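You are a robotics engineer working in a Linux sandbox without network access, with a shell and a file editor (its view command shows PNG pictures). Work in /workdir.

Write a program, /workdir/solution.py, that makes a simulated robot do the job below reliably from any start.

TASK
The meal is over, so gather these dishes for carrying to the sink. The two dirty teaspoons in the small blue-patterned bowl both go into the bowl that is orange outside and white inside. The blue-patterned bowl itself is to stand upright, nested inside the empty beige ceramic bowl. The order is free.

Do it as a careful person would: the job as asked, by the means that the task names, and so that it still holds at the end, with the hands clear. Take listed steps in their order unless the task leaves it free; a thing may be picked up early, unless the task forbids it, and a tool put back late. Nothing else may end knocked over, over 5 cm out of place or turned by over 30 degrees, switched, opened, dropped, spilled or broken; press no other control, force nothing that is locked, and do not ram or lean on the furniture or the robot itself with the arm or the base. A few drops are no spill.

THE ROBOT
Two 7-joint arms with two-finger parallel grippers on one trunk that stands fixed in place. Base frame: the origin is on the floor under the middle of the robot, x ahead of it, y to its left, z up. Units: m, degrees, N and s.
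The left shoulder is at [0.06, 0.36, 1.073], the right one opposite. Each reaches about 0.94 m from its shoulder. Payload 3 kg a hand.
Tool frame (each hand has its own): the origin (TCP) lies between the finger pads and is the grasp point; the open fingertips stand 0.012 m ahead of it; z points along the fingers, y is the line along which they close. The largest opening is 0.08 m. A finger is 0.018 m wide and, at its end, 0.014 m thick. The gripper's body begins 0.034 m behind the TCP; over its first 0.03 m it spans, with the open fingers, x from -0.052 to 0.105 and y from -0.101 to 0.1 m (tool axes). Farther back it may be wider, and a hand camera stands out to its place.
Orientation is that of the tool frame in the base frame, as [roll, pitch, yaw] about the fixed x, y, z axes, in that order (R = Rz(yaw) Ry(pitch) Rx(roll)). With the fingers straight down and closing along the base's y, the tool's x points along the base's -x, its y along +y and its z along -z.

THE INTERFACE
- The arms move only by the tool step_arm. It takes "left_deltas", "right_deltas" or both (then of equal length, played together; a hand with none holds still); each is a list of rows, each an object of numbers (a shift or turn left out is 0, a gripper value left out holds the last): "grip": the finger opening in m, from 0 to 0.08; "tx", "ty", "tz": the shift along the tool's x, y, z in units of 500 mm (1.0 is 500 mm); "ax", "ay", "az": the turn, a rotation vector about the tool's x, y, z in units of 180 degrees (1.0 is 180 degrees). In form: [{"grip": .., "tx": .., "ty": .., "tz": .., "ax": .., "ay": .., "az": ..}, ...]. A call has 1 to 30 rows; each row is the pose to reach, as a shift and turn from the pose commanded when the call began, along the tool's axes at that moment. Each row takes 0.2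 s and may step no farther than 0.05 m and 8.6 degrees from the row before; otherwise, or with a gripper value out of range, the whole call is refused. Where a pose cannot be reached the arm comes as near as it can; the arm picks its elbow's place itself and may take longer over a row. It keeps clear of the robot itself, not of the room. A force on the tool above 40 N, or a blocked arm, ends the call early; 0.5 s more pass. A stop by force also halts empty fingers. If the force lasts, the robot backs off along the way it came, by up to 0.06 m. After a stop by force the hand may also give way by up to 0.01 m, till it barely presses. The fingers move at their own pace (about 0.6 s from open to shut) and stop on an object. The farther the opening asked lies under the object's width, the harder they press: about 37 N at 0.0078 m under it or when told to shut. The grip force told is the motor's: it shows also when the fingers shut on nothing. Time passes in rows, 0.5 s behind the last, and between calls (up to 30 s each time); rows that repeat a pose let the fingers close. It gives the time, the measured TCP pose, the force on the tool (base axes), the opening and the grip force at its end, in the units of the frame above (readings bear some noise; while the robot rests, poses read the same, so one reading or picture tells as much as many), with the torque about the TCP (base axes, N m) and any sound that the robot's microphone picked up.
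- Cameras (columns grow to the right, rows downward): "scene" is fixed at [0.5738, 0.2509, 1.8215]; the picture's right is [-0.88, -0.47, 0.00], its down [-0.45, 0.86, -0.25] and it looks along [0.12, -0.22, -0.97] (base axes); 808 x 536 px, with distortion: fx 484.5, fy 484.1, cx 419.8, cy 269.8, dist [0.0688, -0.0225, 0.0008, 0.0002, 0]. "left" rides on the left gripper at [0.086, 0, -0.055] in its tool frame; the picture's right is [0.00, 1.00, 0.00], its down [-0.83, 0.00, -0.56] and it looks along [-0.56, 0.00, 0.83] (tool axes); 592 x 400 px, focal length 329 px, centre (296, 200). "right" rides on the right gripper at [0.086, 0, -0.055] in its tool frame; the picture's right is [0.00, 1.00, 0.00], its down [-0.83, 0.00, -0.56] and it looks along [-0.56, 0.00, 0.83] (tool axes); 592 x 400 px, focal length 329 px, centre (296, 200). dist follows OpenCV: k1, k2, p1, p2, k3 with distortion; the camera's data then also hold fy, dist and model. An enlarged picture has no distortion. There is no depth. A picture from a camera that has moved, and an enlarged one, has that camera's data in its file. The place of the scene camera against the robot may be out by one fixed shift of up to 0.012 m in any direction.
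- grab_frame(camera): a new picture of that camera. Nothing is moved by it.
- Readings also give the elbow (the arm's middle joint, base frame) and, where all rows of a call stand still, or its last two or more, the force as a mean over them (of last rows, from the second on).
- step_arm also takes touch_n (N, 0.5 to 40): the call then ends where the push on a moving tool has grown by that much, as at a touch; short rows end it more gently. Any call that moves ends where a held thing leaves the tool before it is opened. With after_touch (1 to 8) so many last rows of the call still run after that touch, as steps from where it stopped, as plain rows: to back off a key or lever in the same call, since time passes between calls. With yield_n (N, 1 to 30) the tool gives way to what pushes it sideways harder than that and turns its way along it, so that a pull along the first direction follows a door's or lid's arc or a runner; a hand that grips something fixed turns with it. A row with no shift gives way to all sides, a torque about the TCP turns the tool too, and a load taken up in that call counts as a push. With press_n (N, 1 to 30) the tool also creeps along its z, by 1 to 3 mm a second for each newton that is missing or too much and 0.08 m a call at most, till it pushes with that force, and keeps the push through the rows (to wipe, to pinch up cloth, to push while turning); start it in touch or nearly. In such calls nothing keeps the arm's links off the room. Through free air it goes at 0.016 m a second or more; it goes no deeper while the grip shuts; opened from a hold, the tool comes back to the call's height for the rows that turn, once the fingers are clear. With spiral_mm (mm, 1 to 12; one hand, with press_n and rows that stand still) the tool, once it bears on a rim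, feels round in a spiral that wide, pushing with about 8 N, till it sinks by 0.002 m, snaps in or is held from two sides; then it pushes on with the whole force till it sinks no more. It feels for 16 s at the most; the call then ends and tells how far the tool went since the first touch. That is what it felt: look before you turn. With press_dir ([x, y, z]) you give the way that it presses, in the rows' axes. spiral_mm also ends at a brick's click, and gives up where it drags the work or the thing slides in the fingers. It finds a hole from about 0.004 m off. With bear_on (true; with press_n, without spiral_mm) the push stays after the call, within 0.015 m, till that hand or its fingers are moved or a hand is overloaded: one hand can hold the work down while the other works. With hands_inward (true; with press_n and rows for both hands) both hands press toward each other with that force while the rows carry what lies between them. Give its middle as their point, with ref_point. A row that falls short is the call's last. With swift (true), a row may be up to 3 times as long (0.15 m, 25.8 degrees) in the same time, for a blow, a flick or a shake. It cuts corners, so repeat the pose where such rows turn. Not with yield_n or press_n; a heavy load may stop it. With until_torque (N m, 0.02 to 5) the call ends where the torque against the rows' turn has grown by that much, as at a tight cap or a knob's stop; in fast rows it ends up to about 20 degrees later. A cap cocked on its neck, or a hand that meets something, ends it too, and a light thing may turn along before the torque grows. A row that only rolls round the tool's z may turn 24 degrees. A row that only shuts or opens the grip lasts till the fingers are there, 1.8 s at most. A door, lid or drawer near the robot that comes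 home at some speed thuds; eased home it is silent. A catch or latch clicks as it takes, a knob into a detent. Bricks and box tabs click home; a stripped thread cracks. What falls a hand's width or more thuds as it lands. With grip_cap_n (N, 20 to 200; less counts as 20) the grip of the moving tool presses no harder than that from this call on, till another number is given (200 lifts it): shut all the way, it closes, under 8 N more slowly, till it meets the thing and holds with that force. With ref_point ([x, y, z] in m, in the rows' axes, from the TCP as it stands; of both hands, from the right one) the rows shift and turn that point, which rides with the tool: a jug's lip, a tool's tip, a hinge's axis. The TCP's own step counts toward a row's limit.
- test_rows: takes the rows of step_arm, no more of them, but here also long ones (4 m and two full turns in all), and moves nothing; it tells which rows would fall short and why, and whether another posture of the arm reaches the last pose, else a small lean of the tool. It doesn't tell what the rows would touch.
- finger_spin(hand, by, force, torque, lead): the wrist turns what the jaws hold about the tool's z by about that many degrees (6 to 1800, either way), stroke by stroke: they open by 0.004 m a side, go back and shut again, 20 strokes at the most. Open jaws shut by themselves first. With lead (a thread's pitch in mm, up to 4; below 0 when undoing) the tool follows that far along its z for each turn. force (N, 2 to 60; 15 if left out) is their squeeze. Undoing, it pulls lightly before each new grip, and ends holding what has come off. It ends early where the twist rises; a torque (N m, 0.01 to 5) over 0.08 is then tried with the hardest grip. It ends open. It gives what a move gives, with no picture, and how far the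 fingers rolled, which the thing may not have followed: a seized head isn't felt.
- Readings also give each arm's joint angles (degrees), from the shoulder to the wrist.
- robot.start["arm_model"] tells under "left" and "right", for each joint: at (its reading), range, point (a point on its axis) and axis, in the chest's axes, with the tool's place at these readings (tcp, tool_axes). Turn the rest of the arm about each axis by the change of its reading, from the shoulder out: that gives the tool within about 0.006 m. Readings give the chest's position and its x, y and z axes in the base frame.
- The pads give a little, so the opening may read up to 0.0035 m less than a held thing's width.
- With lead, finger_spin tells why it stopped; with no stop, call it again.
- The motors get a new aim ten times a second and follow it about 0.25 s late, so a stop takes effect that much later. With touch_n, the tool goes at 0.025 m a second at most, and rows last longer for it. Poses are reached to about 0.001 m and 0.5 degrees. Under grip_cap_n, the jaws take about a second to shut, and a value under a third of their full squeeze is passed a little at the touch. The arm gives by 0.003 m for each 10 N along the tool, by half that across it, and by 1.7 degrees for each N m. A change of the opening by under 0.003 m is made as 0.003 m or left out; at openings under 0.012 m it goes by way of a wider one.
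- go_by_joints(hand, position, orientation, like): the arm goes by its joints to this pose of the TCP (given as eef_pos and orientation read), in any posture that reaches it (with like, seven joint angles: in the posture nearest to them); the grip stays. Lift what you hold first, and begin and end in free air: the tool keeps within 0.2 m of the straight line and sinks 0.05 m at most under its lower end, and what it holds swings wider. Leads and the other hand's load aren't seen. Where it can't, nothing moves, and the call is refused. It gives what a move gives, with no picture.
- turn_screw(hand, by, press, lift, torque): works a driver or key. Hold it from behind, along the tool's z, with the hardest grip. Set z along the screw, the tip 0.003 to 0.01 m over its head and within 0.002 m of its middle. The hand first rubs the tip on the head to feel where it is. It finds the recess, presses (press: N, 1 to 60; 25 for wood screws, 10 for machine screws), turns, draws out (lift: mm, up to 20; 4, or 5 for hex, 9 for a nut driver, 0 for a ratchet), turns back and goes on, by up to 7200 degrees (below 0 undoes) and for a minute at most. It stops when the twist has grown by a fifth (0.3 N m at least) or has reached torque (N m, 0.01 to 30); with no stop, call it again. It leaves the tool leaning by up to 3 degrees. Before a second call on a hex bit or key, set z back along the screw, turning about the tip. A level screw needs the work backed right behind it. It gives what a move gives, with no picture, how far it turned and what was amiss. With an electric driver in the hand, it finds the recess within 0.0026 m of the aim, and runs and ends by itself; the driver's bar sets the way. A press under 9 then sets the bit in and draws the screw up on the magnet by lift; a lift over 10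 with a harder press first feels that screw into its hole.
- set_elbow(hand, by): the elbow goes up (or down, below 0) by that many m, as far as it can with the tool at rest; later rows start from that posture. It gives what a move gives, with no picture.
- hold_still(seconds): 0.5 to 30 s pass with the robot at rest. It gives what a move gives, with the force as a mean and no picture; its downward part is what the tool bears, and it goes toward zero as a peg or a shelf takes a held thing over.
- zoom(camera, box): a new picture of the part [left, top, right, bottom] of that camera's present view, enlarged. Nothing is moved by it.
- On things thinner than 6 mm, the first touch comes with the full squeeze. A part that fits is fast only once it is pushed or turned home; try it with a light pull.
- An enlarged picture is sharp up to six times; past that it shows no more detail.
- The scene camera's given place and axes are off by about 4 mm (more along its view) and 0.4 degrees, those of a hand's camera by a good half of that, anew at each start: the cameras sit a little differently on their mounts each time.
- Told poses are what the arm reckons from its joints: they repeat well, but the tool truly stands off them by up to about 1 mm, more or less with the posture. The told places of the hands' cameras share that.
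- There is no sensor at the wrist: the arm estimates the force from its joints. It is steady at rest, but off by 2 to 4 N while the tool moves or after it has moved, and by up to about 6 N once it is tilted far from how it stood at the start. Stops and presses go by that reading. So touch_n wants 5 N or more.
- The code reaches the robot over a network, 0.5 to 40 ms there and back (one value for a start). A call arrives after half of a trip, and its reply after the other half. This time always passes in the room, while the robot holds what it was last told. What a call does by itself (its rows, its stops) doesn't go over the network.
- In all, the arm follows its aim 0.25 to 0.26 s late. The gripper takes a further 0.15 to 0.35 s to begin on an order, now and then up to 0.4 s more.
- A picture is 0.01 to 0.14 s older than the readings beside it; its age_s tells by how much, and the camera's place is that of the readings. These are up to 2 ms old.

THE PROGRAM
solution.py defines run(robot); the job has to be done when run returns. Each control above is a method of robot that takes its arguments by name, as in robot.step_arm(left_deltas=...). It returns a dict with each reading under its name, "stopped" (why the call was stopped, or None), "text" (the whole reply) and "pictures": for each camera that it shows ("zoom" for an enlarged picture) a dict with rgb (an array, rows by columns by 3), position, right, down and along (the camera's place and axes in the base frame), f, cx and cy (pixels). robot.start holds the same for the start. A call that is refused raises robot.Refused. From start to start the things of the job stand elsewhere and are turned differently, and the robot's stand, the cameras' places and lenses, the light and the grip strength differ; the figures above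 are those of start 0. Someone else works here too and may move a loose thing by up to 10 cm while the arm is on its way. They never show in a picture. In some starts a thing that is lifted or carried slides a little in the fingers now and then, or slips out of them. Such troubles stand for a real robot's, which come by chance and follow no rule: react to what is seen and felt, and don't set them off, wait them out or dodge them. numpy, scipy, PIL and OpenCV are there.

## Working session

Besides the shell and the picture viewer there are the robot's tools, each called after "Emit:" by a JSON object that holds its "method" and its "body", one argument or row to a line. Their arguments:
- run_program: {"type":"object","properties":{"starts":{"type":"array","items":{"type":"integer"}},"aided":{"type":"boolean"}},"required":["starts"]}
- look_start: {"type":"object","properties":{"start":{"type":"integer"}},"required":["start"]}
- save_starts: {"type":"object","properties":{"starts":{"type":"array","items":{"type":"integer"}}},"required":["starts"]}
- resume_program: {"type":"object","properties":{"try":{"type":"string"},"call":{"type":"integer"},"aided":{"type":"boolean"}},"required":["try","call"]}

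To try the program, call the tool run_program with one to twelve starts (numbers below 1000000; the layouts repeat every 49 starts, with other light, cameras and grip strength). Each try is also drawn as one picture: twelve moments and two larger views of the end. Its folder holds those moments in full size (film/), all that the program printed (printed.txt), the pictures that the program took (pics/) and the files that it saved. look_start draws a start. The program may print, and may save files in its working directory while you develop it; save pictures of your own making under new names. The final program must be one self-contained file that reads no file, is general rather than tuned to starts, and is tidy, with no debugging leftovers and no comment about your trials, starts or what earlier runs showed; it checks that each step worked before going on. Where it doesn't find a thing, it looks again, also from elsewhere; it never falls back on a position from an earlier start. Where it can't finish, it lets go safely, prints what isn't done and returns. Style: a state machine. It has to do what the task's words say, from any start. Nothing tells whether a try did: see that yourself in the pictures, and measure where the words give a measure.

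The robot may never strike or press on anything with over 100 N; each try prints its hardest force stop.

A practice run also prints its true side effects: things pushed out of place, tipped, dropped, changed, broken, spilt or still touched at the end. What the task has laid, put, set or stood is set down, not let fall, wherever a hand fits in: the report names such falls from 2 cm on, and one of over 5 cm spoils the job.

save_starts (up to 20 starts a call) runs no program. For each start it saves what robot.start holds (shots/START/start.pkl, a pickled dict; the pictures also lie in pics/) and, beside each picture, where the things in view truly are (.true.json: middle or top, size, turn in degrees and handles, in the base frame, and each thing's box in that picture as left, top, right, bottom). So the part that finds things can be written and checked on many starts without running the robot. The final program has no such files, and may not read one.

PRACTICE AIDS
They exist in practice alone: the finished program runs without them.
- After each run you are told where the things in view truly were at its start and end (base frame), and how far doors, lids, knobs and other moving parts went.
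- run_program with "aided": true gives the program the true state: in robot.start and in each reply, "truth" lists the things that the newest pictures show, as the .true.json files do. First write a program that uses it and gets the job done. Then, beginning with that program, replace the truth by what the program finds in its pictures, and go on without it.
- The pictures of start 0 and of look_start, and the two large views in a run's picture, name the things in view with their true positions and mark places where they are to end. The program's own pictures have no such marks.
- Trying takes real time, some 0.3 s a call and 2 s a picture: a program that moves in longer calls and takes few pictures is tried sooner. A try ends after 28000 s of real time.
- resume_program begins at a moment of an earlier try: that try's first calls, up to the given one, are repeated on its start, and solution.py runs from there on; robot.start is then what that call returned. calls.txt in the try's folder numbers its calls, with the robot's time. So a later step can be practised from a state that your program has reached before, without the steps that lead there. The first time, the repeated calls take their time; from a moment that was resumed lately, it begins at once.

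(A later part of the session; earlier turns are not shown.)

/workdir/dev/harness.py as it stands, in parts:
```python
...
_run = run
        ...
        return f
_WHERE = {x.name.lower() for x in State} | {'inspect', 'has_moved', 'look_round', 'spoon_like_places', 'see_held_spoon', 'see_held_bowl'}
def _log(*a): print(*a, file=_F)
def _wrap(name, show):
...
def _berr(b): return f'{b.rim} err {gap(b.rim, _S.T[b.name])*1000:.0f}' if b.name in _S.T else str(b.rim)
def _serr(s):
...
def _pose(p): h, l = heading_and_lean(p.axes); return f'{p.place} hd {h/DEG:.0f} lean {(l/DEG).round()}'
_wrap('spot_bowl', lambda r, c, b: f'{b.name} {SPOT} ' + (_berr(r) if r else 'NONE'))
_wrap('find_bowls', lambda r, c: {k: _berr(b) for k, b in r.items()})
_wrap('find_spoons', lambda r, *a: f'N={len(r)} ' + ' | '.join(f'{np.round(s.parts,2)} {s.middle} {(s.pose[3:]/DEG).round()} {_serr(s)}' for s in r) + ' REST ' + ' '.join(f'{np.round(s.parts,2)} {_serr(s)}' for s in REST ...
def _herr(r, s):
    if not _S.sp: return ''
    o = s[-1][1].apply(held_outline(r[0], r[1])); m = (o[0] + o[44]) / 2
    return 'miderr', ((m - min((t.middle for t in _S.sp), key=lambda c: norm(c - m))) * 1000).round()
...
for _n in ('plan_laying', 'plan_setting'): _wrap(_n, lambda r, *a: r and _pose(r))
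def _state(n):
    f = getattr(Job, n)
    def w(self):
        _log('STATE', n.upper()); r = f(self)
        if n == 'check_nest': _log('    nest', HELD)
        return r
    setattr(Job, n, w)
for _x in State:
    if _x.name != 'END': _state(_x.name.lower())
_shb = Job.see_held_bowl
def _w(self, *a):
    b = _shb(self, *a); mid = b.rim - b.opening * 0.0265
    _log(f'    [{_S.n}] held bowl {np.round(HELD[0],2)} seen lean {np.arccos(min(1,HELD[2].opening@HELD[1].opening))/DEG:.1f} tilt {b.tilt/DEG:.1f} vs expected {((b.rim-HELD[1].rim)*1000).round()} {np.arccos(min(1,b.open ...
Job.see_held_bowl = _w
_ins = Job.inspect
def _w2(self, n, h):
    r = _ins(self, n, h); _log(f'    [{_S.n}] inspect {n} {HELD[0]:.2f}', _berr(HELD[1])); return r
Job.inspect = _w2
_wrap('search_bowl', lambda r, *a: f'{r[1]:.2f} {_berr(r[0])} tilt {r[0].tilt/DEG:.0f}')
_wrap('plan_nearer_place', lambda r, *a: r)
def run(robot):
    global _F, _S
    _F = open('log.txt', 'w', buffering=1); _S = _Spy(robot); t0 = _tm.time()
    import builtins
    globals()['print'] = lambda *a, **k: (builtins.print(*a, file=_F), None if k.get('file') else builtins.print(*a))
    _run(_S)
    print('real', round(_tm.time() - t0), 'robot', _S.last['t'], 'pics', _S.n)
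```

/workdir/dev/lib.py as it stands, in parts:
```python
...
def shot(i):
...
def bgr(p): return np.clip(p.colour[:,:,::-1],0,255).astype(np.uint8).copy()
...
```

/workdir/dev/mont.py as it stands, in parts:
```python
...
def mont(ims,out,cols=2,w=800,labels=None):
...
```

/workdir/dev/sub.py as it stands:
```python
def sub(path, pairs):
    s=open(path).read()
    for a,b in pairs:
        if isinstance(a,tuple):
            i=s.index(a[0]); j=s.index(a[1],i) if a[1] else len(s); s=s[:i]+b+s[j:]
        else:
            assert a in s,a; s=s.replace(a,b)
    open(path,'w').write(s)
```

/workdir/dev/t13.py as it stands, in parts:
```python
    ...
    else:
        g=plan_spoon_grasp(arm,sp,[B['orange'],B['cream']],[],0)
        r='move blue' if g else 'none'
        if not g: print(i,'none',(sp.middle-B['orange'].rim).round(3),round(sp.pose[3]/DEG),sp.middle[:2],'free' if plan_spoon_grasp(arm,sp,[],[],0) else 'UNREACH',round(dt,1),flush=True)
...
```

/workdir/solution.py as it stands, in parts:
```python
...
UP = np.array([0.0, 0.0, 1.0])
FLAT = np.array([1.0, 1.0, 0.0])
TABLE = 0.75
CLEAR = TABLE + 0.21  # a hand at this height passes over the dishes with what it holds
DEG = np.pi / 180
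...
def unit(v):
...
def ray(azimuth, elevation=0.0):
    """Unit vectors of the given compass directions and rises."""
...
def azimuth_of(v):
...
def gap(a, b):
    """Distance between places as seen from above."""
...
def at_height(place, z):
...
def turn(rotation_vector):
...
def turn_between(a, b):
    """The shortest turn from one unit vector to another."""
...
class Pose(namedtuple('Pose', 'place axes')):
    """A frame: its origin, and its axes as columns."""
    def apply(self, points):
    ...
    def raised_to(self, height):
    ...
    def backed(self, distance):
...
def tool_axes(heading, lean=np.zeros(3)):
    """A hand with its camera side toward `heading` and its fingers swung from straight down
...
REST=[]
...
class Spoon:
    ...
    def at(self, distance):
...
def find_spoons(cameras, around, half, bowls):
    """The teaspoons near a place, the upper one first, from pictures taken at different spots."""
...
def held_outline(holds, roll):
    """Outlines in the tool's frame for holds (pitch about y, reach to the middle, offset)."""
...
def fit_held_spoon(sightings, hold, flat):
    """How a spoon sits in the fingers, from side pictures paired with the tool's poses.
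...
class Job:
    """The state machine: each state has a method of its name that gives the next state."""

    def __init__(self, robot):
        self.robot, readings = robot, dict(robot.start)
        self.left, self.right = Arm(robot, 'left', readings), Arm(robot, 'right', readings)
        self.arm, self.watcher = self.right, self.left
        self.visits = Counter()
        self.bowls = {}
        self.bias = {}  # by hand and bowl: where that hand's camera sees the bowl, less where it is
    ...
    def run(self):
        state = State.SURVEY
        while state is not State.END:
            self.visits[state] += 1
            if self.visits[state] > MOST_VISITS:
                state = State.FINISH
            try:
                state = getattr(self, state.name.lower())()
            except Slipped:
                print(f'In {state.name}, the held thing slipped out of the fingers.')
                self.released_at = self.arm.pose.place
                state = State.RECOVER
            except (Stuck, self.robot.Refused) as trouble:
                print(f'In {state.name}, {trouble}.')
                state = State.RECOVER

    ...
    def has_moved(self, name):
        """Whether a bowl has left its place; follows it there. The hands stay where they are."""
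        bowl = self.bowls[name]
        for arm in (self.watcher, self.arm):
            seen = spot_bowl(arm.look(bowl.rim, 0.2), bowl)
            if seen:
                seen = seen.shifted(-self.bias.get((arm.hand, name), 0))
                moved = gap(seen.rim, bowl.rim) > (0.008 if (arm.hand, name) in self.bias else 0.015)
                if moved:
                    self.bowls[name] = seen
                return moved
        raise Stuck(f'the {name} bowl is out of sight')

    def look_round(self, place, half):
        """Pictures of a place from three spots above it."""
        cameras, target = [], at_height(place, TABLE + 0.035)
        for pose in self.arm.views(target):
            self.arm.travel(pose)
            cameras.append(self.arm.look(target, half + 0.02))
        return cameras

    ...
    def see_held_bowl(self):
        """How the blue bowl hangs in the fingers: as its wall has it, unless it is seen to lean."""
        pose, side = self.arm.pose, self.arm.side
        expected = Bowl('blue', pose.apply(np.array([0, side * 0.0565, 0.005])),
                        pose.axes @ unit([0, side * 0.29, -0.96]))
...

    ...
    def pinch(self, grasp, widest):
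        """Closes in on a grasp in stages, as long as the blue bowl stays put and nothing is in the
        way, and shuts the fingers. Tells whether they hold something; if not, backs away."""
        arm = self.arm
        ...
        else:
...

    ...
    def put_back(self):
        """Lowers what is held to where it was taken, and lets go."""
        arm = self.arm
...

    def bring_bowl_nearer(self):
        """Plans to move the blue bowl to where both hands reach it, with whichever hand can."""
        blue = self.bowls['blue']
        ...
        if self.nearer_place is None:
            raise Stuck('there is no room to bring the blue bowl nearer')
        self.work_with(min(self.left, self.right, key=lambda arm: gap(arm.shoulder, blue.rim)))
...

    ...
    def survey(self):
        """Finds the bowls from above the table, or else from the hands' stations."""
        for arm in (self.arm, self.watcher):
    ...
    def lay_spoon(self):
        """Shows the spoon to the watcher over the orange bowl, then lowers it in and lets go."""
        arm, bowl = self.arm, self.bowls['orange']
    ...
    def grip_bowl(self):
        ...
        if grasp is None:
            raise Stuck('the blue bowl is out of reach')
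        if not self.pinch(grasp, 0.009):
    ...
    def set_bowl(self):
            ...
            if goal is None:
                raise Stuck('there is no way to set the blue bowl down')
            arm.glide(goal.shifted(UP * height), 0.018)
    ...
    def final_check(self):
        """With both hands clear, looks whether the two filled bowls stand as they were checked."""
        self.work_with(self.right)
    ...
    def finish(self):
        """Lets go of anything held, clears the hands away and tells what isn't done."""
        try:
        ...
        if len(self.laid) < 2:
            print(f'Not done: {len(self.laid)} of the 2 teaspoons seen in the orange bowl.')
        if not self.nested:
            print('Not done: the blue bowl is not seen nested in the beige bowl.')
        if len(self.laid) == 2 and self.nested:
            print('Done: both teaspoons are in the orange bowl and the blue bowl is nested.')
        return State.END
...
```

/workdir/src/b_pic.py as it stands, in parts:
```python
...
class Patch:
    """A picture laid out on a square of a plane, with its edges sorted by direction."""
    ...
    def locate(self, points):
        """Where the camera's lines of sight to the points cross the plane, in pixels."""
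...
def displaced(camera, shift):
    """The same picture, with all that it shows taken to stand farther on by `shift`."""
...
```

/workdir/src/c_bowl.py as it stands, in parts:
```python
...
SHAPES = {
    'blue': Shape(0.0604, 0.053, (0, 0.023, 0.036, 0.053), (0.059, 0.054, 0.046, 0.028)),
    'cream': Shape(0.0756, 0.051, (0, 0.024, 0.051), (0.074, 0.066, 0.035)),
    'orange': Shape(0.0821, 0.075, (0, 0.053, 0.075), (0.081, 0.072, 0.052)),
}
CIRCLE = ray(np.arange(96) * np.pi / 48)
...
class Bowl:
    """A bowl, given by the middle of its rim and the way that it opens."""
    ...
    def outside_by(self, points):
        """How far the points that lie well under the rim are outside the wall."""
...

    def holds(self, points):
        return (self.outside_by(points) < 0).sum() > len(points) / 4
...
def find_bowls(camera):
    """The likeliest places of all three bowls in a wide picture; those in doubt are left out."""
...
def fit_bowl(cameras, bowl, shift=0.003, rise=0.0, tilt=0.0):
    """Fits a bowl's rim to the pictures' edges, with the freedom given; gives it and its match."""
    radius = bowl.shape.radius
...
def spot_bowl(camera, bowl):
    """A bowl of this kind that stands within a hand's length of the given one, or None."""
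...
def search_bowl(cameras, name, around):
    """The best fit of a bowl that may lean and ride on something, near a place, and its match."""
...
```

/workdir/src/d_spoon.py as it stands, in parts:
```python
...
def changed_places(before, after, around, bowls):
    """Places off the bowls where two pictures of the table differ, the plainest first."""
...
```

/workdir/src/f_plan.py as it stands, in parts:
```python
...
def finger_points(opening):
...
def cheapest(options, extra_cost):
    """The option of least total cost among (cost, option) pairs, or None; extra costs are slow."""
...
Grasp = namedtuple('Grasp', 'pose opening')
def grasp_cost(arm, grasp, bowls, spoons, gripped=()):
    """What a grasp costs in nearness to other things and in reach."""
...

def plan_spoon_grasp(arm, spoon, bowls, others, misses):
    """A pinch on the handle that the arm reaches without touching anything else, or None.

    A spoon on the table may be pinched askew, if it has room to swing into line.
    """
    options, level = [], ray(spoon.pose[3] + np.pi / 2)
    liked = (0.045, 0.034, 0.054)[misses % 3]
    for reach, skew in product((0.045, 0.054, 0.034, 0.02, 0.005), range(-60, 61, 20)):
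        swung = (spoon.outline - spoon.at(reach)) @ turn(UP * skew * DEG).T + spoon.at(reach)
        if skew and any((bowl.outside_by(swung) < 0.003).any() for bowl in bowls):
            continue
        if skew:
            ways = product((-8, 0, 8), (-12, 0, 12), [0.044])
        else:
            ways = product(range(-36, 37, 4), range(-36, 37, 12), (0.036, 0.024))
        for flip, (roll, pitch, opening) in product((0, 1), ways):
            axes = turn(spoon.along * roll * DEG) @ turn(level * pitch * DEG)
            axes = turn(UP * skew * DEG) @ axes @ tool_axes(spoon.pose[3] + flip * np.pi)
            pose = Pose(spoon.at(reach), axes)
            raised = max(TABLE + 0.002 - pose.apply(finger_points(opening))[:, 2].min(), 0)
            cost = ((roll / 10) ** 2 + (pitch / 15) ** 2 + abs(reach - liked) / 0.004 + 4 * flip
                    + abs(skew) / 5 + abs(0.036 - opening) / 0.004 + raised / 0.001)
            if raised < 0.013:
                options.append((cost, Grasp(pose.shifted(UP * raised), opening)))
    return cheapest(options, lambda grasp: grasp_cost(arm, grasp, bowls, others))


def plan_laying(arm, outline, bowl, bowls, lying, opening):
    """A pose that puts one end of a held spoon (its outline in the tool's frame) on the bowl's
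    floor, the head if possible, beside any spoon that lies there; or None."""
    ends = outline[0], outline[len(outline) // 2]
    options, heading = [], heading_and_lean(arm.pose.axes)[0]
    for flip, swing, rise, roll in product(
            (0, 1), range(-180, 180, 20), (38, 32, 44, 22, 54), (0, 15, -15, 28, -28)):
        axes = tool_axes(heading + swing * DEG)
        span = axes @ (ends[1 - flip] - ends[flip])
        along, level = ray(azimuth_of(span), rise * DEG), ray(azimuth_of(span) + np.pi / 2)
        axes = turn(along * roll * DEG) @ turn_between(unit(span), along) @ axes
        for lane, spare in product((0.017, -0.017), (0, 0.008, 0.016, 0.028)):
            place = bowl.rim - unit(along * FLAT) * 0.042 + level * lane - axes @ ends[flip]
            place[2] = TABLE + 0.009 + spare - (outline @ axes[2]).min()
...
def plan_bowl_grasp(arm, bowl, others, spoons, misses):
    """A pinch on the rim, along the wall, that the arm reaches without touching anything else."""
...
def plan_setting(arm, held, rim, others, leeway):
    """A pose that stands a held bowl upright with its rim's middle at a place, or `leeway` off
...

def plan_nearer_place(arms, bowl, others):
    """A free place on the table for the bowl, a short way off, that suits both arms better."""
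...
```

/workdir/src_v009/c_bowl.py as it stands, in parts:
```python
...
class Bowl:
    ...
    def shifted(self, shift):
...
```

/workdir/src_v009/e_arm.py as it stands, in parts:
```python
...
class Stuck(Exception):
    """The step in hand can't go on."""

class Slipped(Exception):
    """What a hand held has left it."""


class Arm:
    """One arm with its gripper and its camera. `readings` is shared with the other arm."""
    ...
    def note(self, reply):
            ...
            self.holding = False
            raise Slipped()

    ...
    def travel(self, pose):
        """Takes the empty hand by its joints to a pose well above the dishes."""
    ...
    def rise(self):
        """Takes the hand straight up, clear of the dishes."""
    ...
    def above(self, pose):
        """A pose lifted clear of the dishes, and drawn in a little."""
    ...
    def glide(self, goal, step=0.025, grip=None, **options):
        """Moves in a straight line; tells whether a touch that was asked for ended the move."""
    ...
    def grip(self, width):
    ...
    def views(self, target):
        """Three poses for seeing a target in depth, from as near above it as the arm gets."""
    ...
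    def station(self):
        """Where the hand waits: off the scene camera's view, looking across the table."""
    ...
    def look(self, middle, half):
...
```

```bash
cd /workdir && python3 - <<'E'
exec(open('dev/sub.py').read())
sub('src/c_bowl.py',[('''    def holds(self, points):''','''    def overhangs(self, points):
        return not self.holds(points) and gap(points, self.rim).min() < self.shape.radius - 0.004

    def holds(self, points):''')])
sub('src/f_plan.py',[
(('def plan_spoon_grasp','def plan_laying'),'''def plan_spoon_grasp(arm, spoon, bowls, others, misses):
    """A pinch across the handle that the arm reaches without touching anything else, or None."""
    options, level = [], ray(spoon.pose[3] + np.pi / 2)
    liked = (0.045, 0.034, 0.054)[misses % 3]
    for reach, flip, roll, pitch, opening in product(
            (0.045, 0.054, 0.034, 0.02, 0.005), (0, 1), range(-36, 37, 4), range(-36, 37, 12),
            (0.036, 0.024)):
        axes = turn(spoon.along * roll * DEG) @ turn(level * pitch * DEG)
        pose = Pose(spoon.at(reach), axes @ tool_axes(spoon.pose[3] + flip * np.pi))
        raised = max(TABLE + 0.002 - pose.apply(finger_points(opening))[:, 2].min(), 0)
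        cost = ((roll / 10) ** 2 + (pitch / 15) ** 2 + abs(reach - liked) / 0.004 + 4 * flip
                + (0.036 - opening) / 0.004 + raised / 0.001)
        if raised < 0.013:
            options.append((cost, Grasp(pose.shifted(UP * raised), opening)))
    return cheapest(options, lambda grasp: grasp_cost(arm, grasp, bowls, others))


def plan_dragging(arm, spoon, bowls, others):
    """A pose with the shut fingertips on a spoon that lies on the table, and a shift that slides
    it into the open between the bowls; or None."""
    rims = np.array([bowl.rim for bowl in bowls])
    shifts = []
    for direction, distance in product(CIRCLE[::4], (0.04, 0.07, 0.1, 0.14)):
        shift = direction * distance
        way = spoon.outline + np.linspace(0.15, 1, 7)[:, None, None] * shift
        end = spoon.middle + shift
        if (all(bowl.outside_by(way).min() > 0.002 and not bowl.overhangs(way[-1]) for bowl in bowls)
                and (end > rims.min(0) - 0.03)[:2].all() and (end < rims.max(0) + 0.03)[:2].all()):
            room = min(gap(spoon.at(0.045) + shift, bowl.rim) - bowl.shape.radius for bowl in bowls)
            shifts.append((distance / 0.04 - min(room, 0.115) / 0.004, shift))
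    options = []
    for (cost, shift), reach, heading, lean in product(
            sorted(shifts, key=lambda pair: pair[0])[:6], (0.005, 0.035, -0.045), range(0, 360, 20),
            (0, 15, -15, 30, -30)):
        axes = tool_axes(heading * DEG, ray(heading * DEG) * lean * DEG)
        tips = finger_points(0) @ axes.T
        place = at_height(spoon.at(reach), TABLE + 0.007) - tips[tips[:, 2] < tips[:, 2].min() + 0.001].mean(0)
        options.append((cost + abs(reach - 0.005) / 0.01 + abs(lean) / 5, (Pose(place, axes), shift)))

    def extra_cost(option):
        pose, shift = option
        cost = 0.0
        for share in (0, 1, 0.5):
            if cost < np.inf:
                cost = max(cost, grasp_cost(arm, Grasp(pose.shifted(share * shift), 0), bowls, others))
        return cost
    return cheapest(options, extra_cost)


''')])
E
cat > src/g_job.py <<'E'


# ---------------------------------------------------------------- the job

class State(Enum):
    SURVEY = auto()
    COUNT_SPOONS = auto()
    FIND_SPOON = auto()
    SEARCH_TABLE = auto()
    DRAG_SPOON = auto()
    GRIP_SPOON = auto()
    LAY_SPOON = auto()
    CHECK_NEST = auto()
    FIND_BOWL = auto()
    GRIP_BOWL = auto()
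    SET_BOWL = auto()
    FINAL_CHECK = auto()
    RECOVER = auto()
    FINISH = auto()
    END = auto()


MOST_VISITS = 12  # to any one state, for the spoons and again for the bowl
NESTED_RIM = TABLE + 0.060


class Job:
    """The state machine: each state has a method of its name that gives the next state."""

    def __init__(self, robot):
        self.robot, readings = robot, dict(robot.start)
        self.left, self.right = Arm(robot, 'left', readings), Arm(robot, 'right', readings)
        self.arm, self.watcher = self.right, self.left
        self.visits = Counter()
        self.untouched = None  # the table as the scene camera first showed it
        self.bowls = {}
        self.bias = {}  # for each bowl: where it is, less where the watcher's camera has it
        self.hidden = set()  # the bowls that the watcher has lost sight of before
        self.laid, self.loose = [], []  # the spoons seen in the orange bowl, and those seen elsewhere
        self.grasp = self.hold = None  # where the held thing was taken, and how a spoon sits
        self.misses = 0  # pinches in a row that caught nothing
        self.nearer_place = None  # set while the blue bowl is being brought within reach
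        self.spoons_over = self.nested = False

    def run(self):
        state = State.SURVEY
        while state is not State.END:
            self.visits[state] += 1
            if self.visits[state] > MOST_VISITS:
                state = State.FINISH if self.spoons_over else State.RECOVER
                self.leave_spoons()
            try:
                state = getattr(self, state.name.lower())()
            except (Stuck, self.robot.Refused) as trouble:
                print(f'In {state.name}, {trouble}.')
                state = State.RECOVER

    def leave_spoons(self):
        if not self.spoons_over:
            self.spoons_over, self.misses = True, 0
            self.visits.clear()
        return State.CHECK_NEST

    # -- looking

    def work_with(self, arm):
        self.arm, self.watcher = arm, self.left if arm is self.right else self.right
        self.watcher.travel(self.watcher.station())

    def others(self, name):
        return [bowl for bowl in self.bowls.values() if bowl.name != name]

    def picture(self, source):
        return self.robot.grab_frame(camera=source)['pictures'][source]

    def watch(self, name, middle, half):
        """The watcher's picture of a place, trued by what it got wrong about a bowl near there."""
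        return displaced(self.watcher.look(middle, half), self.bias.get(name, 0))

    def remember(self, bowl):
        seen, match = fit_bowl([self.watcher.look(bowl.rim, 0.2)], bowl, 0.007)
        self.bowls[bowl.name], self.bias[bowl.name] = bowl, (bowl.rim - seen.rim) * (match > 0.33)

    def has_moved(self, name):
        """Whether the watcher sees a bowl away from its place; follows it there.

        A bowl that is lost from sight calls for a new survey. If that happens again, it is
        taken to be behind the working arm.
        """
        bowl = self.bowls[name]
        camera = self.watch(name, bowl.rim, 0.2)
        if fit_bowl([camera], bowl, 0.001)[1] > 0.33:
            return False
        seen = spot_bowl(camera, bowl)
        if seen is None and name not in self.hidden:
            self.hidden.add(name)
            raise Stuck(f'the {name} bowl is out of sight')
        if seen is None or gap(seen.rim, bowl.rim) < bowl.shape.radius / 6:
            return False
        self.bowls[name] = seen
        return True

    def look_round(self, place, half):
        """Pictures of a place from three spots above it."""
        cameras, target = [], at_height(place, TABLE + 0.035)
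        for pose in self.arm.views(target):
            self.arm.travel(pose)
            cameras.append(self.arm.look(target, half + 0.02))
        return cameras

    def inspect(self, name, half):
        """Measures where a bowl stands, and gives the pictures, trued by its known height."""
        for _ in range(3):
            bowl = self.bowls[name]
            cameras = self.look_round(bowl.rim, half)
            fit, match = fit_bowl(cameras, spot_bowl(cameras[1], bowl) or bowl, 0.003, 0.003)
            standing = Bowl(name, at_height(fit.rim, TABLE + fit.shape.height))
            if match < 0.55:
                self.bowls[name] = spot_bowl(self.watcher.look(bowl.rim, 0.2), bowl) or bowl
            elif gap(fit.rim, bowl.rim) > 0.03:
                self.bowls[name] = standing
            else:
                self.remember(standing)
                return [displaced(camera, standing.rim - fit.rim) for camera in cameras]
        raise Stuck(f'the {name} bowl does not stand where it was seen')

    def spoons_astray(self, cameras, place):
        spoons = find_spoons(cameras, place, 0.125, self.bowls.values())
        return [spoon for spoon in spoons
                if gap(spoon.middle, place) < 0.11 and not self.bowls['orange'].holds(spoon.outline)]

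    def see_held_bowl(self):
        """How the blue bowl hangs in the fingers: as its wall has it, unless it is seen to lean."""
        pose, side = self.arm.pose, self.arm.side
        expected = Bowl('blue', pose.apply(np.array([0, side * 0.0565, 0.005])),
                        pose.axes @ unit([0, side * 0.29, -0.96]))
        camera = self.watch('blue', expected.rim, 0.11)
        _, plain = fit_bowl([camera], expected, 0.005, 0.004)
        leaning, match = fit_bowl([camera], expected, 0.005, 0.004, 0.2)
        if match < max(plain + 0.06, 0.35):
            return expected
        swung = turn_between(expected.opening, leaning.opening)
        return Bowl('blue', pose.place + swung @ (expected.rim - pose.place), leaning.opening)

    # -- handling

    def pinch(self, grasp, widest):
        """Closes in on a grasp in stages, as long as the blue bowl stays put and nothing is in the
        way, and shuts the fingers. Tells whether they hold something; if not, backs away."""
        arm = self.arm
        arm.travel(arm.above(grasp.pose))
        arm.glide(grasp.pose.backed(0.065), grip=grasp.opening)
        for back in (0.03, 0):
            if self.has_moved('blue'):
                break
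            if arm.glide(grasp.pose.backed(back), 0.005, touch_n=9):
                self.misses += 1
                break
        else:
            if not self.has_moved('blue'):
                arm.grip(0)
                if 0.001 < arm.width < widest:
                    arm.holding, self.grasp, self.misses = True, grasp, 0
                    return True
                self.misses += 1
                arm.grip(grasp.opening)
        arm.glide(grasp.pose.backed(0.065))
        return False

    def let_go(self, opening):
        self.arm.grip(opening)
        self.arm.glide(self.arm.pose.backed(0.06), 0.012)

    def put_back(self):
        """Lowers what is held to where it was taken, and lets go."""
        arm = self.arm
        arm.rise()
        arm.glide(arm.above(self.grasp.pose))
        arm.glide(self.grasp.pose.shifted(UP * 0.08))
        arm.glide(self.grasp.pose, 0.005, touch_n=6)
        self.let_go(arm.width + 0.01)

    def bring_bowl_nearer(self):
        """Plans to move the blue bowl to where both hands reach it, with whichever hand can."""
        blue = self.bowls['blue']
        self.nearer_place = plan_nearer_place((self.left, self.right), blue, self.others('blue'))
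        if self.nearer_place is None:
            raise Stuck('there is no room to bring the blue bowl nearer')
        self.work_with(min(self.left, self.right, key=lambda arm: gap(arm.shoulder, blue.rim)))
        return State.FIND_BOWL

    # -- states

    def survey(self):
        """Finds the bowls from above the table, or else from the hands' stations."""
        for arm in (self.arm, self.watcher):
            arm.travel(arm.station())
        scene = self.picture('scene')
        self.untouched = self.untouched or scene
        found = find_bowls(scene)
        for hand in ('left', 'right'):
            if len({**self.bowls, **found}) < len(SHAPES):
                found = {**find_bowls(self.picture(hand)), **found}
        for name, bowl in found.items():
            if name not in self.bowls or gap(bowl.rim, self.bowls[name].rim) > 0.025:
                self.bowls[name] = bowl
        if len(self.bowls) < len(SHAPES):
            raise Stuck('a bowl is not to be seen')
        return State.CHECK_NEST if self.spoons_over else State.COUNT_SPOONS

    def count_spoons(self):
        self.work_with(self.right)
        cameras, bowl = self.inspect('orange', 0.1), self.bowls['orange']
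        spoons = find_spoons(cameras, bowl.rim, 0.1, self.bowls.values())
        self.laid = [spoon for spoon in spoons if bowl.holds(spoon.outline)]
        return self.leave_spoons() if len(self.laid) == 2 or self.spoons_over else State.FIND_SPOON

    def find_spoon(self):
        self.work_with(self.right)
        cameras = self.inspect('blue', 0.125)
        self.loose = self.spoons_astray(cameras, self.bowls['blue'].rim)
        return State.GRIP_SPOON if self.loose else State.SEARCH_TABLE

    def search_table(self):
        """Looks for a stray spoon where the table has changed, then along the way it was carried."""
        arm, blue, orange = self.arm, self.bowls['blue'].rim, self.bowls['orange'].rim
        arm.travel(arm.station())
        places = changed_places(self.untouched, self.picture('scene'), blue, self.bowls.values())
        for place in [*places, *np.linspace(blue, orange, 4)[1:-1]]:
            if gap(place, arm.shoulder) < 0.95:
                self.loose = self.spoons_astray(self.look_round(place, 0.125), place)
                if self.loose:
                    self.visits[State.SEARCH_TABLE] = 0
                    return State.GRIP_SPOON
        return State.COUNT_SPOONS if self.visits[State.SEARCH_TABLE] < 2 else self.leave_spoons()

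    def drag_spoon(self):
        """Slides a spoon that lies too near a bowl into the open, under the shut fingertips."""
        arm, plan = self.arm, plan_dragging(self.arm, self.loose[0], self.bowls.values(), self.loose[1:])
        if plan is None:
            raise Stuck('a spoon lies where the hand cannot get at it')
        pose, shift = plan
        arm.travel(arm.above(pose))
        arm.glide(pose.backed(0.05), grip=0.0)
        arm.glide(pose.shifted(UP * 0.015), 0.005, touch_n=9)
        arm.glide(pose.shifted(-UP * 0.006), 0.002, touch_n=6)
        arm.glide(arm.pose.shifted(shift), 0.006, press_n=6, press_dir=(-UP @ arm.pose.axes).tolist())
        arm.glide(arm.pose.backed(0.05), 0.012)
        return State.FIND_SPOON

    def grip_spoon(self):
        arm, spoon, bowls = self.arm, self.loose[0], self.bowls.values()
        grasp = plan_spoon_grasp(arm, spoon, bowls, self.loose[1:], self.misses)
        hemmed_in = grasp is None or any(bowl.overhangs(spoon.outline) for bowl in bowls)
        if hemmed_in and spoon.outline[:, 2].max() < TABLE + 0.025:
            if grasp is None or self.visits[State.DRAG_SPOON] < 2:
                return State.DRAG_SPOON
        if grasp is None:
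            return self.bring_bowl_nearer()
        if not self.pinch(grasp, 0.016):
            return State.FIND_SPOON
        along = spoon.along @ arm.pose.axes
        reach = (arm.pose.place - spoon.middle) @ spoon.along
        self.hold = np.array([np.arctan2(-along[2], along[0]), reach, 0])
        arm.glide(arm.pose.shifted(UP * 0.05), 0.012)
        return State.LAY_SPOON

    def lay_spoon(self):
        """Shows the spoon to the watcher over the orange bowl, then lowers it in and lets go."""
        arm, bowl = self.arm, self.bowls['orange']
        handle = azimuth_of(bowl.rim - self.watcher.pose.place) - np.pi / 2
        heading = handle + np.pi * (np.cos(self.hold[0]) < 0)
        hover = Pose(bowl.rim + ray(handle) * 0.05, tool_axes(heading)).raised_to(CLEAR)
        while gap(hover.place, arm.shoulder) > 0.76:
            hover = arm.above(hover)
        arm.rise()
        sightings = []
        for pose in (hover.shifted(UP * 0.025), hover):
            arm.glide(pose)
            sightings.append((self.watch('orange', pose.place - UP * 0.03, 0.14), arm.pose))
        if self.has_moved('orange'):
            return State.LAY_SPOON
        hold, roll, match = fit_held_spoon(sightings, self.hold, arm.width < 0.006)
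        if match > 0.3:
            self.hold = hold
        opening, outline = arm.width + 0.009, held_outline(self.hold, roll)
        goal = plan_laying(arm, outline, bowl, self.bowls.values(), self.laid, opening)
        if goal is None:
            raise Stuck('there is no way to lay the spoon in the orange bowl')
        arm.glide(goal.raised_to(CLEAR))
        arm.glide(goal.shifted(UP * 0.04), 0.015)
        if self.has_moved('orange'):
            return State.LAY_SPOON
        arm.glide(goal, 0.005, touch_n=6)
        if self.has_moved('orange'):
            return State.LAY_SPOON
        self.let_go(opening)
        return State.COUNT_SPOONS

    def check_nest(self):
        self.work_with(self.left)
        cameras, cream = self.inspect('cream', 0.11), self.bowls['cream']
        nested = Bowl('blue', at_height(cream.rim, NESTED_RIM))
        blue, match = fit_bowl(cameras, nested, 0.007, 0.003, 0.08)
        self.nested = (match > 0.5 and gap(blue.rim, cream.rim) < 0.016 and blue.tilt < 10 * DEG
                       and blue.rim[2] < NESTED_RIM + 0.006)
        return State.FINAL_CHECK if self.nested else State.FIND_BOWL

    def find_bowl(self):
        """Measures where the blue bowl stands, or else how it leans on the way to the beige one."""
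        try:
            cameras = self.inspect('blue', 0.125)
        except Stuck:
            for place in np.linspace(self.bowls['blue'].rim, self.bowls['cream'].rim, 3):
                cameras = self.look_round(place, 0.15)
                blue, match = search_bowl(cameras, 'blue', place)
                if match > 0.5:
                    self.remember(blue)
                    break
            else:
                raise
        self.loose = self.spoons_astray(cameras, self.bowls['blue'].rim)
        return State.GRIP_BOWL

    def grip_bowl(self):
        arm = self.arm
        grasp = plan_bowl_grasp(arm, self.bowls['blue'], self.others('blue'), self.loose, self.misses)
        if grasp is None and self.nearer_place is None:
            return self.bring_bowl_nearer()
        if grasp is None:
            raise Stuck('the blue bowl is out of reach')
        if not self.pinch(grasp, 0.009):
            return State.FIND_BOWL
        arm.glide(arm.pose.shifted(UP * (0.07 if self.nearer_place is None else 0.03)), 0.012)
        return State.SET_BOWL

    def set_bowl(self):
        """Carries the blue bowl to the beige one, or to its nearer place, and stands it there."""
        arm, nesting = self.arm, self.nearer_place is None
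        rim = at_height(self.bowls['cream'].rim, NESTED_RIM) if nesting else self.nearer_place
        others = [self.bowls['orange']] if nesting else self.others('blue')
        for height in (0.064, 0.064, 0.02) if nesting else (0.025,):
            if height > 0.02:
                goal = plan_setting(arm, self.see_held_bowl(), rim, others, 0.004 * nesting)
            if goal is None:
                raise Stuck('there is no way to set the blue bowl down')
            arm.glide(goal.shifted(UP * height), 0.018)
            if nesting and self.has_moved('cream'):
                arm.glide(goal.shifted(UP * 0.064), 0.018)
                return State.SET_BOWL
        arm.glide(goal.shifted(-UP * 0.006), 0.004, touch_n=6)
        arm.holding = False
        arm.glide(arm.pose.shifted(unit((rim - arm.pose.place) * FLAT) * 0.002), grip=0.013)
        self.let_go(0.013)
        self.bowls['blue'], self.nearer_place = Bowl('blue', rim), None
        return State.CHECK_NEST if self.spoons_over else State.FIND_SPOON

    def final_check(self):
        """With both hands clear, looks whether the two filled bowls stand as they were checked."""
        self.work_with(self.right)
        self.arm.travel(self.arm.station())
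        if self.has_moved('orange'):
            return State.COUNT_SPOONS
        self.work_with(self.left)
        return State.CHECK_NEST if self.has_moved('cream') else State.FINISH

    def recover(self):
        if self.arm.holding:
            self.put_back()
        self.nearer_place = None
        return State.SURVEY

    def finish(self):
        """Lets go of anything held, clears the hands away and tells what isn't done."""
        try:
            if self.arm.holding:
                self.put_back()
            for arm in (self.arm, self.watcher):
                arm.travel(arm.station())
        except (Stuck, self.robot.Refused) as trouble:
            print(f'Not done: the hands are not cleared away, as {trouble}.')
        if len(self.laid) < 2:
            print(f'Not done: {len(self.laid)} of the 2 teaspoons seen in the orange bowl.')
        if not self.nested:
            print('Not done: the blue bowl is not seen nested in the beige bowl.')
        if len(self.laid) == 2 and self.nested:
            print('Done: both teaspoons are in the orange bowl and the blue bowl is nested.')
        return State.END


def run(robot):
    Job(robot).run()
E
python3 - <<'E'
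exec(open('/workdir/dev/sub.py').read())
sub('/workdir/src/e_arm.py',[('''class Slipped(Exception):
    """What a hand held has left it."""


''',''),("raise Slipped()","raise Stuck('the held thing slipped out of the fingers')")])
sub('/workdir/dev/harness.py',[
(("_wrap('spot_bowl'","def _herr"),'''_M = []; _P = {}
_fb = fit_bowl
def fit_bowl(*a):
    r = _fb(*a); _M.append(r); return r
_om = own_match
def own_match(s, *a):
    r = _om(s, *a); _P[id(s)] = (s, r); return r
def _ms():
    r = ' '.join(f'{m[1]:.2f}' for m in _M); _M.clear(); return r
def _sp(r, *a):
    t = f'N={len(r)} ' + ' | '.join(f'{np.round(_P[id(s)][1],2)} {s.middle} {(s.pose[3:]/DEG).round()} {_serr(s)}' for s in r)
    rest = sorted((v for v in _P.values() if v[0] not in r), key=lambda v: -v[1][0] * v[1][1])[:1]; _P.clear()
    return t + ' REST ' + ' '.join(f'{np.round(v[1],2)}' for v in rest)
_wrap('find_bowls', lambda r, c: {k: _berr(b) for k, b in r.items()})
_wrap('find_spoons', _sp)
_wrap('changed_places', lambda r, *a: [p[:2] for p in r])
_wrap('plan_dragging', lambda r, *a: r and f'{_pose(r[0])} {r[1]}')
'''),
(("def _state(n)","_wrap('search_bowl'"),'''def _state(n):
    f = getattr(Job, n)
    def w(self):
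        _log('STATE', n.upper()); r = f(self)
        if n == 'check_nest': b, m = _M[-1]; _log(f'    nest {m:.2f}', ((b.rim - self.bowls['cream'].rim) * 1000).round(), round(b.tilt / DEG)); _M.clear()
        return r
    setattr(Job, n, w)
for _x in State:
    if _x.name != 'END': _state(_x.name.lower())
def _method(n, show):
    f = getattr(Job, n)
    def w(self, *a):
        _M.clear()
        try: r = f(self, *a)
        except Stuck: _log(f'    [{_S.n}] {n} STUCK', _ms()); raise
        _log(f'    [{_S.n}] {n}', show(self, r, *a), 'm', _ms()); return r
    setattr(Job, n, w)
_method('see_held_bowl', lambda j, b: f'tilt {b.tilt/DEG:.1f} seen {_M[-1][0].tilt/DEG:.1f} err {((b.rim - b.opening * 0.0265 - _S.T.get("blue", b.rim)) * 1000).round()}')
_method('inspect', lambda j, r, n, h: f'{n} {_berr(j.bowls[n])} dz {(_M[-2][0].rim[2]-j.bowls[n].rim[2])*1000:.0f} bias {(j.bias[n]*1000).round()}')
_method('has_moved', lambda j, r, n: f'{n} ' + (f'MOVED {_berr(j.bowls[n])}' if r else 'no'))
'''),
("'spoon_like_places', 'see_held_spoon', ","'remember', "),
("    _run(_S)\n","    if 'scenario' in globals(): scenario()\n    _run(_S)\n"),
])
E
cat > dev/build.sh <<'E'
cd /workdir; cat src/*.py > solution.py; [ "$1" = clean ] || cat dev/harness.py $1 >> solution.py; python3 -m py_compile solution.py
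E
sh dev/build.sh; sed -i "s/^    if g: $/    if g and under: g=None\n    if g:/; s/g=plan_spoon_grasp(arm,sp,\[B\['orange'\],B\['cream'\]\],\[\],0)/t0=time.time(); g=plan_dragging(arm,sp,list(B.values()),[]); dt=time.time()-t0; g2=g and plan_spoon_grasp(arm,Spoon(sp.pose+np.r_[g[1],0,0,0]),list(B.values()),[],0)/; s/r='move blue' if g else 'none'/r='drag' if g2 else 'drag-nograsp' if g else 'none'/" dev/t13.py; (python3 dev/t13.py 0 50 & python3 dev/t13.py 1 50; wait)
```

```text
23 none [ 0.103  0.084 -0.068] -142 [ 0.7886 -0.1033] free 0.8
24 none [ 0.059  0.074 -0.068] -25 [ 0.7134 -0.3858] free 0.8
23 none [-0.04  -0.074 -0.068] 131 [ 0.6458 -0.2606] free 0.0
3 none [-0.105  0.057 -0.068] -129 [ 0.5519 -0.3665] free 0.2
26 none [ 0.072  0.088 -0.068] -28 [ 0.7001 -0.3478] free 0.8
17 none [ 0.131  0.052 -0.068] -134 [ 0.8187 -0.1545] free 0.8
17 none [ 0.315  0.092 -0.068] -121 [ 1.0032 -0.1154] UNREACH 0.0
23 none [ 0.031 -0.073 -0.068] -135 [ 0.7173 -0.2602] free 0.4
23 none [-0.097 -0.152 -0.068] -7 [ 0.5888 -0.3391] free 0.0
29 none [ 0.076  0.116 -0.068] 1 [ 0.7956 -0.1397] free 0.9
29 none [-0.063  0.062 -0.068] -149 [ 0.6569 -0.1941] free 0.8
2 none [ 0.005  0.101 -0.068] 25 [ 0.7761 -0.2042] free 0.8
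26 none [ 0.096  0.023 -0.068] -96 [ 0.7238 -0.4134] free 0.8
23 none [ 0.071  0.036 -0.068] -85 [ 0.7566 -0.1505] free 0.8
14 none [ 0.08   0.098 -0.068] 160 [ 0.6969 -0.0543] free 0.8
18 none [ 0.07   0.079 -0.068] 167 [ 0.7281 -0.2065] free 0.8
Counter({'square': 26, 'drag': 16, ('under', 'drag'): 9, 'none': 8, ('under', 'none'): 3, ('under', 'square'): 0})
27 none [ 0.167  0.165 -0.068] -1 [ 0.8186 -0.1671] free 0.8
Counter({'square': 20, 'drag': 20, ('under', 'drag'): 11, 'none': 9, ('under', 'none'): 6, 'drag-nograsp': 1, ('under', 'square'): 0, ('under', 'drag-nograsp'): 0})
```

```bash
cd /workdir && python3 - <<'E'
exec(open('dev/sub.py').read())
sub('src/f_plan.py',[("[:6], (0.005, 0.035, -0.045), range(0, 360, 20),\n            (0, 15, -15, 30, -30)):","[:8], (0.005, 0.035, 0.06, -0.048),\n            range(0, 360, 20), (0, 15, -15, 28, 40)):"),
("(end > rims.min(0) - 0.03)[:2].all() and (end < rims.max(0) + 0.03)[:2].all()","(end > rims.min(0) - 0.06)[:2].all() and (end < rims.max(0) + 0.06)[:2].all()")])
E
(python3 dev/t13.py 0 50 & python3 dev/t13.py 1 50; wait); python3 - <<'E'
exec(open('/workdir/dev/lib.py').read())
ims=[]
for i in (23,26,14):
    s,t=shot(i); p=Patch(s['pictures']['scene'],np.array([0.75,-0.05,0.75]),0.65,0.002); im=np.clip(bgr(p)*1.5,0,255).astype(np.uint8)
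    for x in np.arange(0.3,1.3,0.1):
        for y in np.arange(-0.6,0.61,0.1):
            c=p.locate(np.array([x,y,0.75])).astype(int); cv2.circle(im,tuple(c.tolist()),2,(0,0,255) if abs(y)<1e-6 or abs(x-0.5)<1e-6 else (0,255,0),-1)
    ims.append(im)
mont(ims,'/workdir/dev/v.png',3,600,['23','26','14'])
E
```

```text
23 none [ 0.103  0.084 -0.068] -142 [ 0.7886 -0.1033] free 1.5
24 none [ 0.059  0.074 -0.068] -25 [ 0.7134 -0.3858] free 1.6
23 none [-0.04  -0.074 -0.068] 131 [ 0.6458 -0.2606] free 0.0
17 none [ 0.131  0.052 -0.068] -134 [ 0.8187 -0.1545] free 1.5
17 none [ 0.315  0.092 -0.068] -121 [ 1.0032 -0.1154] UNREACH 4.3
29 none [ 0.076  0.116 -0.068] 1 [ 0.7956 -0.1397] free 1.7
23 none [-0.097 -0.152 -0.068] -7 [ 0.5888 -0.3391] free 0.0
23 none [ 0.071  0.036 -0.068] -85 [ 0.7566 -0.1505] free 1.5
26 none [ 0.096  0.023 -0.068] -96 [ 0.7238 -0.4134] free 1.6
14 none [ 0.08   0.098 -0.068] 160 [ 0.6969 -0.0543] free 1.6
Counter({'square': 26, 'drag': 18, ('under', 'drag'): 10, 'none': 6, ('under', 'none'): 2, ('under', 'square'): 0})
27 none [ 0.167  0.165 -0.068] -1 [ 0.8186 -0.1671] free 1.9
Counter({'drag': 24, 'square': 20, ('under', 'drag'): 12, 'none': 5, ('under', 'none'): 4, 'drag-nograsp': 1, ('under', 'drag-nograsp'): 1, ('under', 'square'): 0})
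```

View /workdir/dev/v.png

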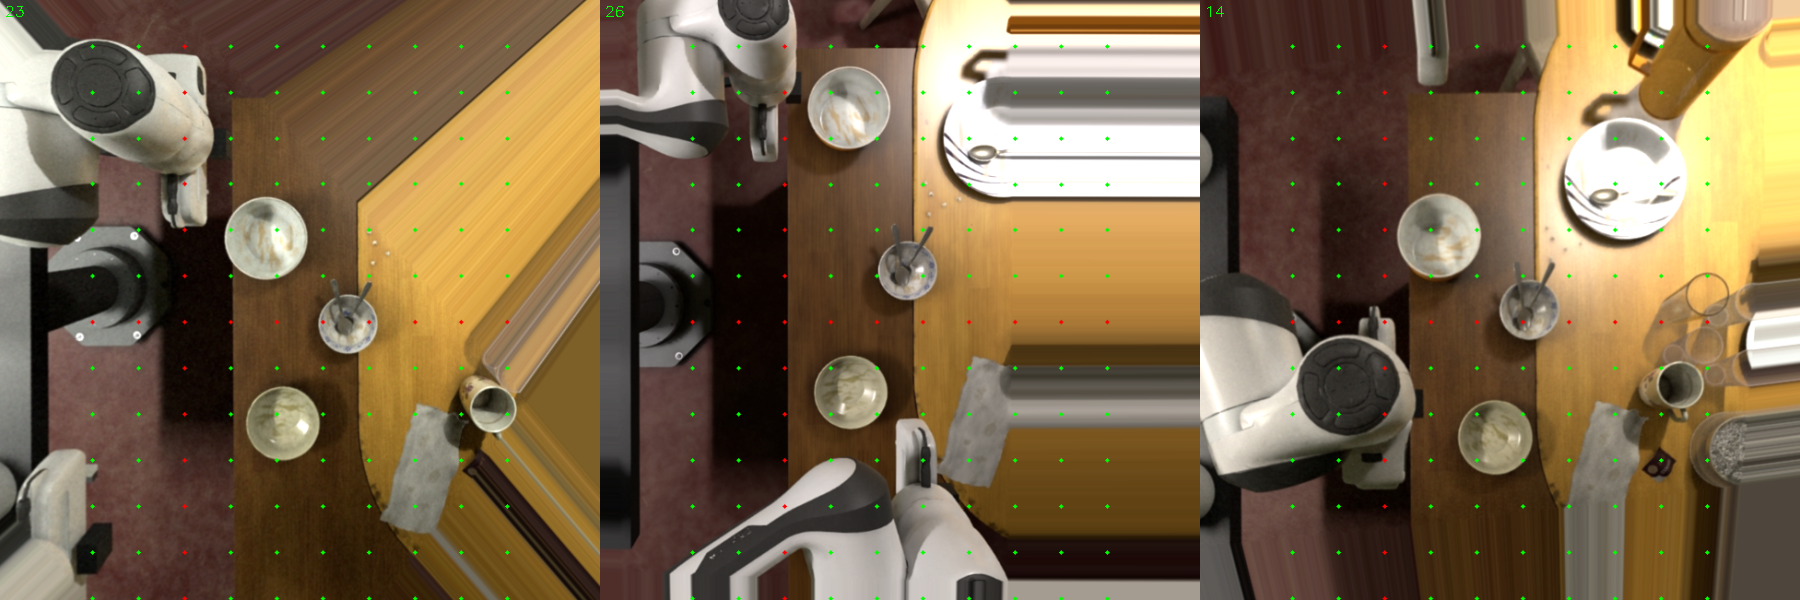

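```bash
cd /workdir && python3 - <<'E'
exec(open('dev/sub.py').read())
sub('src/f_plan.py',[("""    shifts = []
""","""    near, far, shifts = rims.min(0) - [0.02, 0.05, 1], rims.max(0) + [0.05, 0.05, 1], []
"""),("(end > rims.min(0) - 0.06)[:2].all() and (end < rims.max(0) + 0.06)[:2].all()","(near < end).all() and (end < far).all()"),
(('def plan_nearer_place',None),'''def plan_better_place(arms, bowl, others, spoons):
    """A free place on the table for the bowl, a short way off, that suits both arms; or None."""
    options = []
    for direction, distance in product(CIRCLE[::4], (0.05, 0.08, 0.11)):
        way = bowl.rim + np.linspace(0.3, 1, 6)[:, None] * direction * distance
        room = min([gap(way, other.rim).min() - other.shape.radius for other in others]
                   + [gap(way[-1], spoon.outline).min() for spoon in spoons])
        if room > bowl.shape.radius + 0.025 and way[-1, 0] > min(other.rim[0] for other in others):
            farthest = max(gap(way[-1], arm.shoulder) for arm in arms)
            options.append((max(farthest, 0.8) + 0.1 * distance - 0.2 * min(room, 0.16), way[-1]))
    return cheapest(options, lambda place: 0)
''')])
sub('src/g_job.py',[(('    def bring_bowl_nearer','    # -- states'),'''    def shift_bowl(self):
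        """Plans to stand the blue bowl where it is easier to get at, with the nearer hand."""
        blue, arms = self.bowls['blue'], (self.left, self.right)
        strays = [spoon for spoon in self.loose if not blue.holds(spoon.outline)]
        self.better_place = plan_better_place(arms, blue, self.others('blue'), strays)
        if self.better_place is None:
            raise Stuck('there is no better place for the blue bowl')
        self.work_with(min(arms, key=lambda arm: gap(arm.shoulder, blue.rim)))
        return State.FIND_BOWL

'''),('bring_bowl_nearer','shift_bowl'),('nearer_place','better_place'),('its nearer place','its better place'),
("set while the blue bowl is being brought within reach","set while the blue bowl is only being shifted on the table"),
("            raise Stuck('a spoon lies where the hand cannot get at it')\n","            return self.shift_bowl()\n")])
sub('dev/harness.py',[('plan_nearer_place','plan_better_place')])
E
sh dev/build.sh; cat > dev/brief.sh <<'E'
# usage: brief.sh runs/NNN
for d in $1_*; do echo "== $d $(grep -c '^STATE' $d/log.txt) states; $(tail -1 $d/log.txt)"; grep -E "^In |Not done|MOVED|STUCK|REFUSED|nest |heard|None|Traceback" $d/log.txt | cut -c1-${2:-130} | sed 's/ \+/ /g' | head -${3:-8}; done
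E
```

```text
(no output)
```

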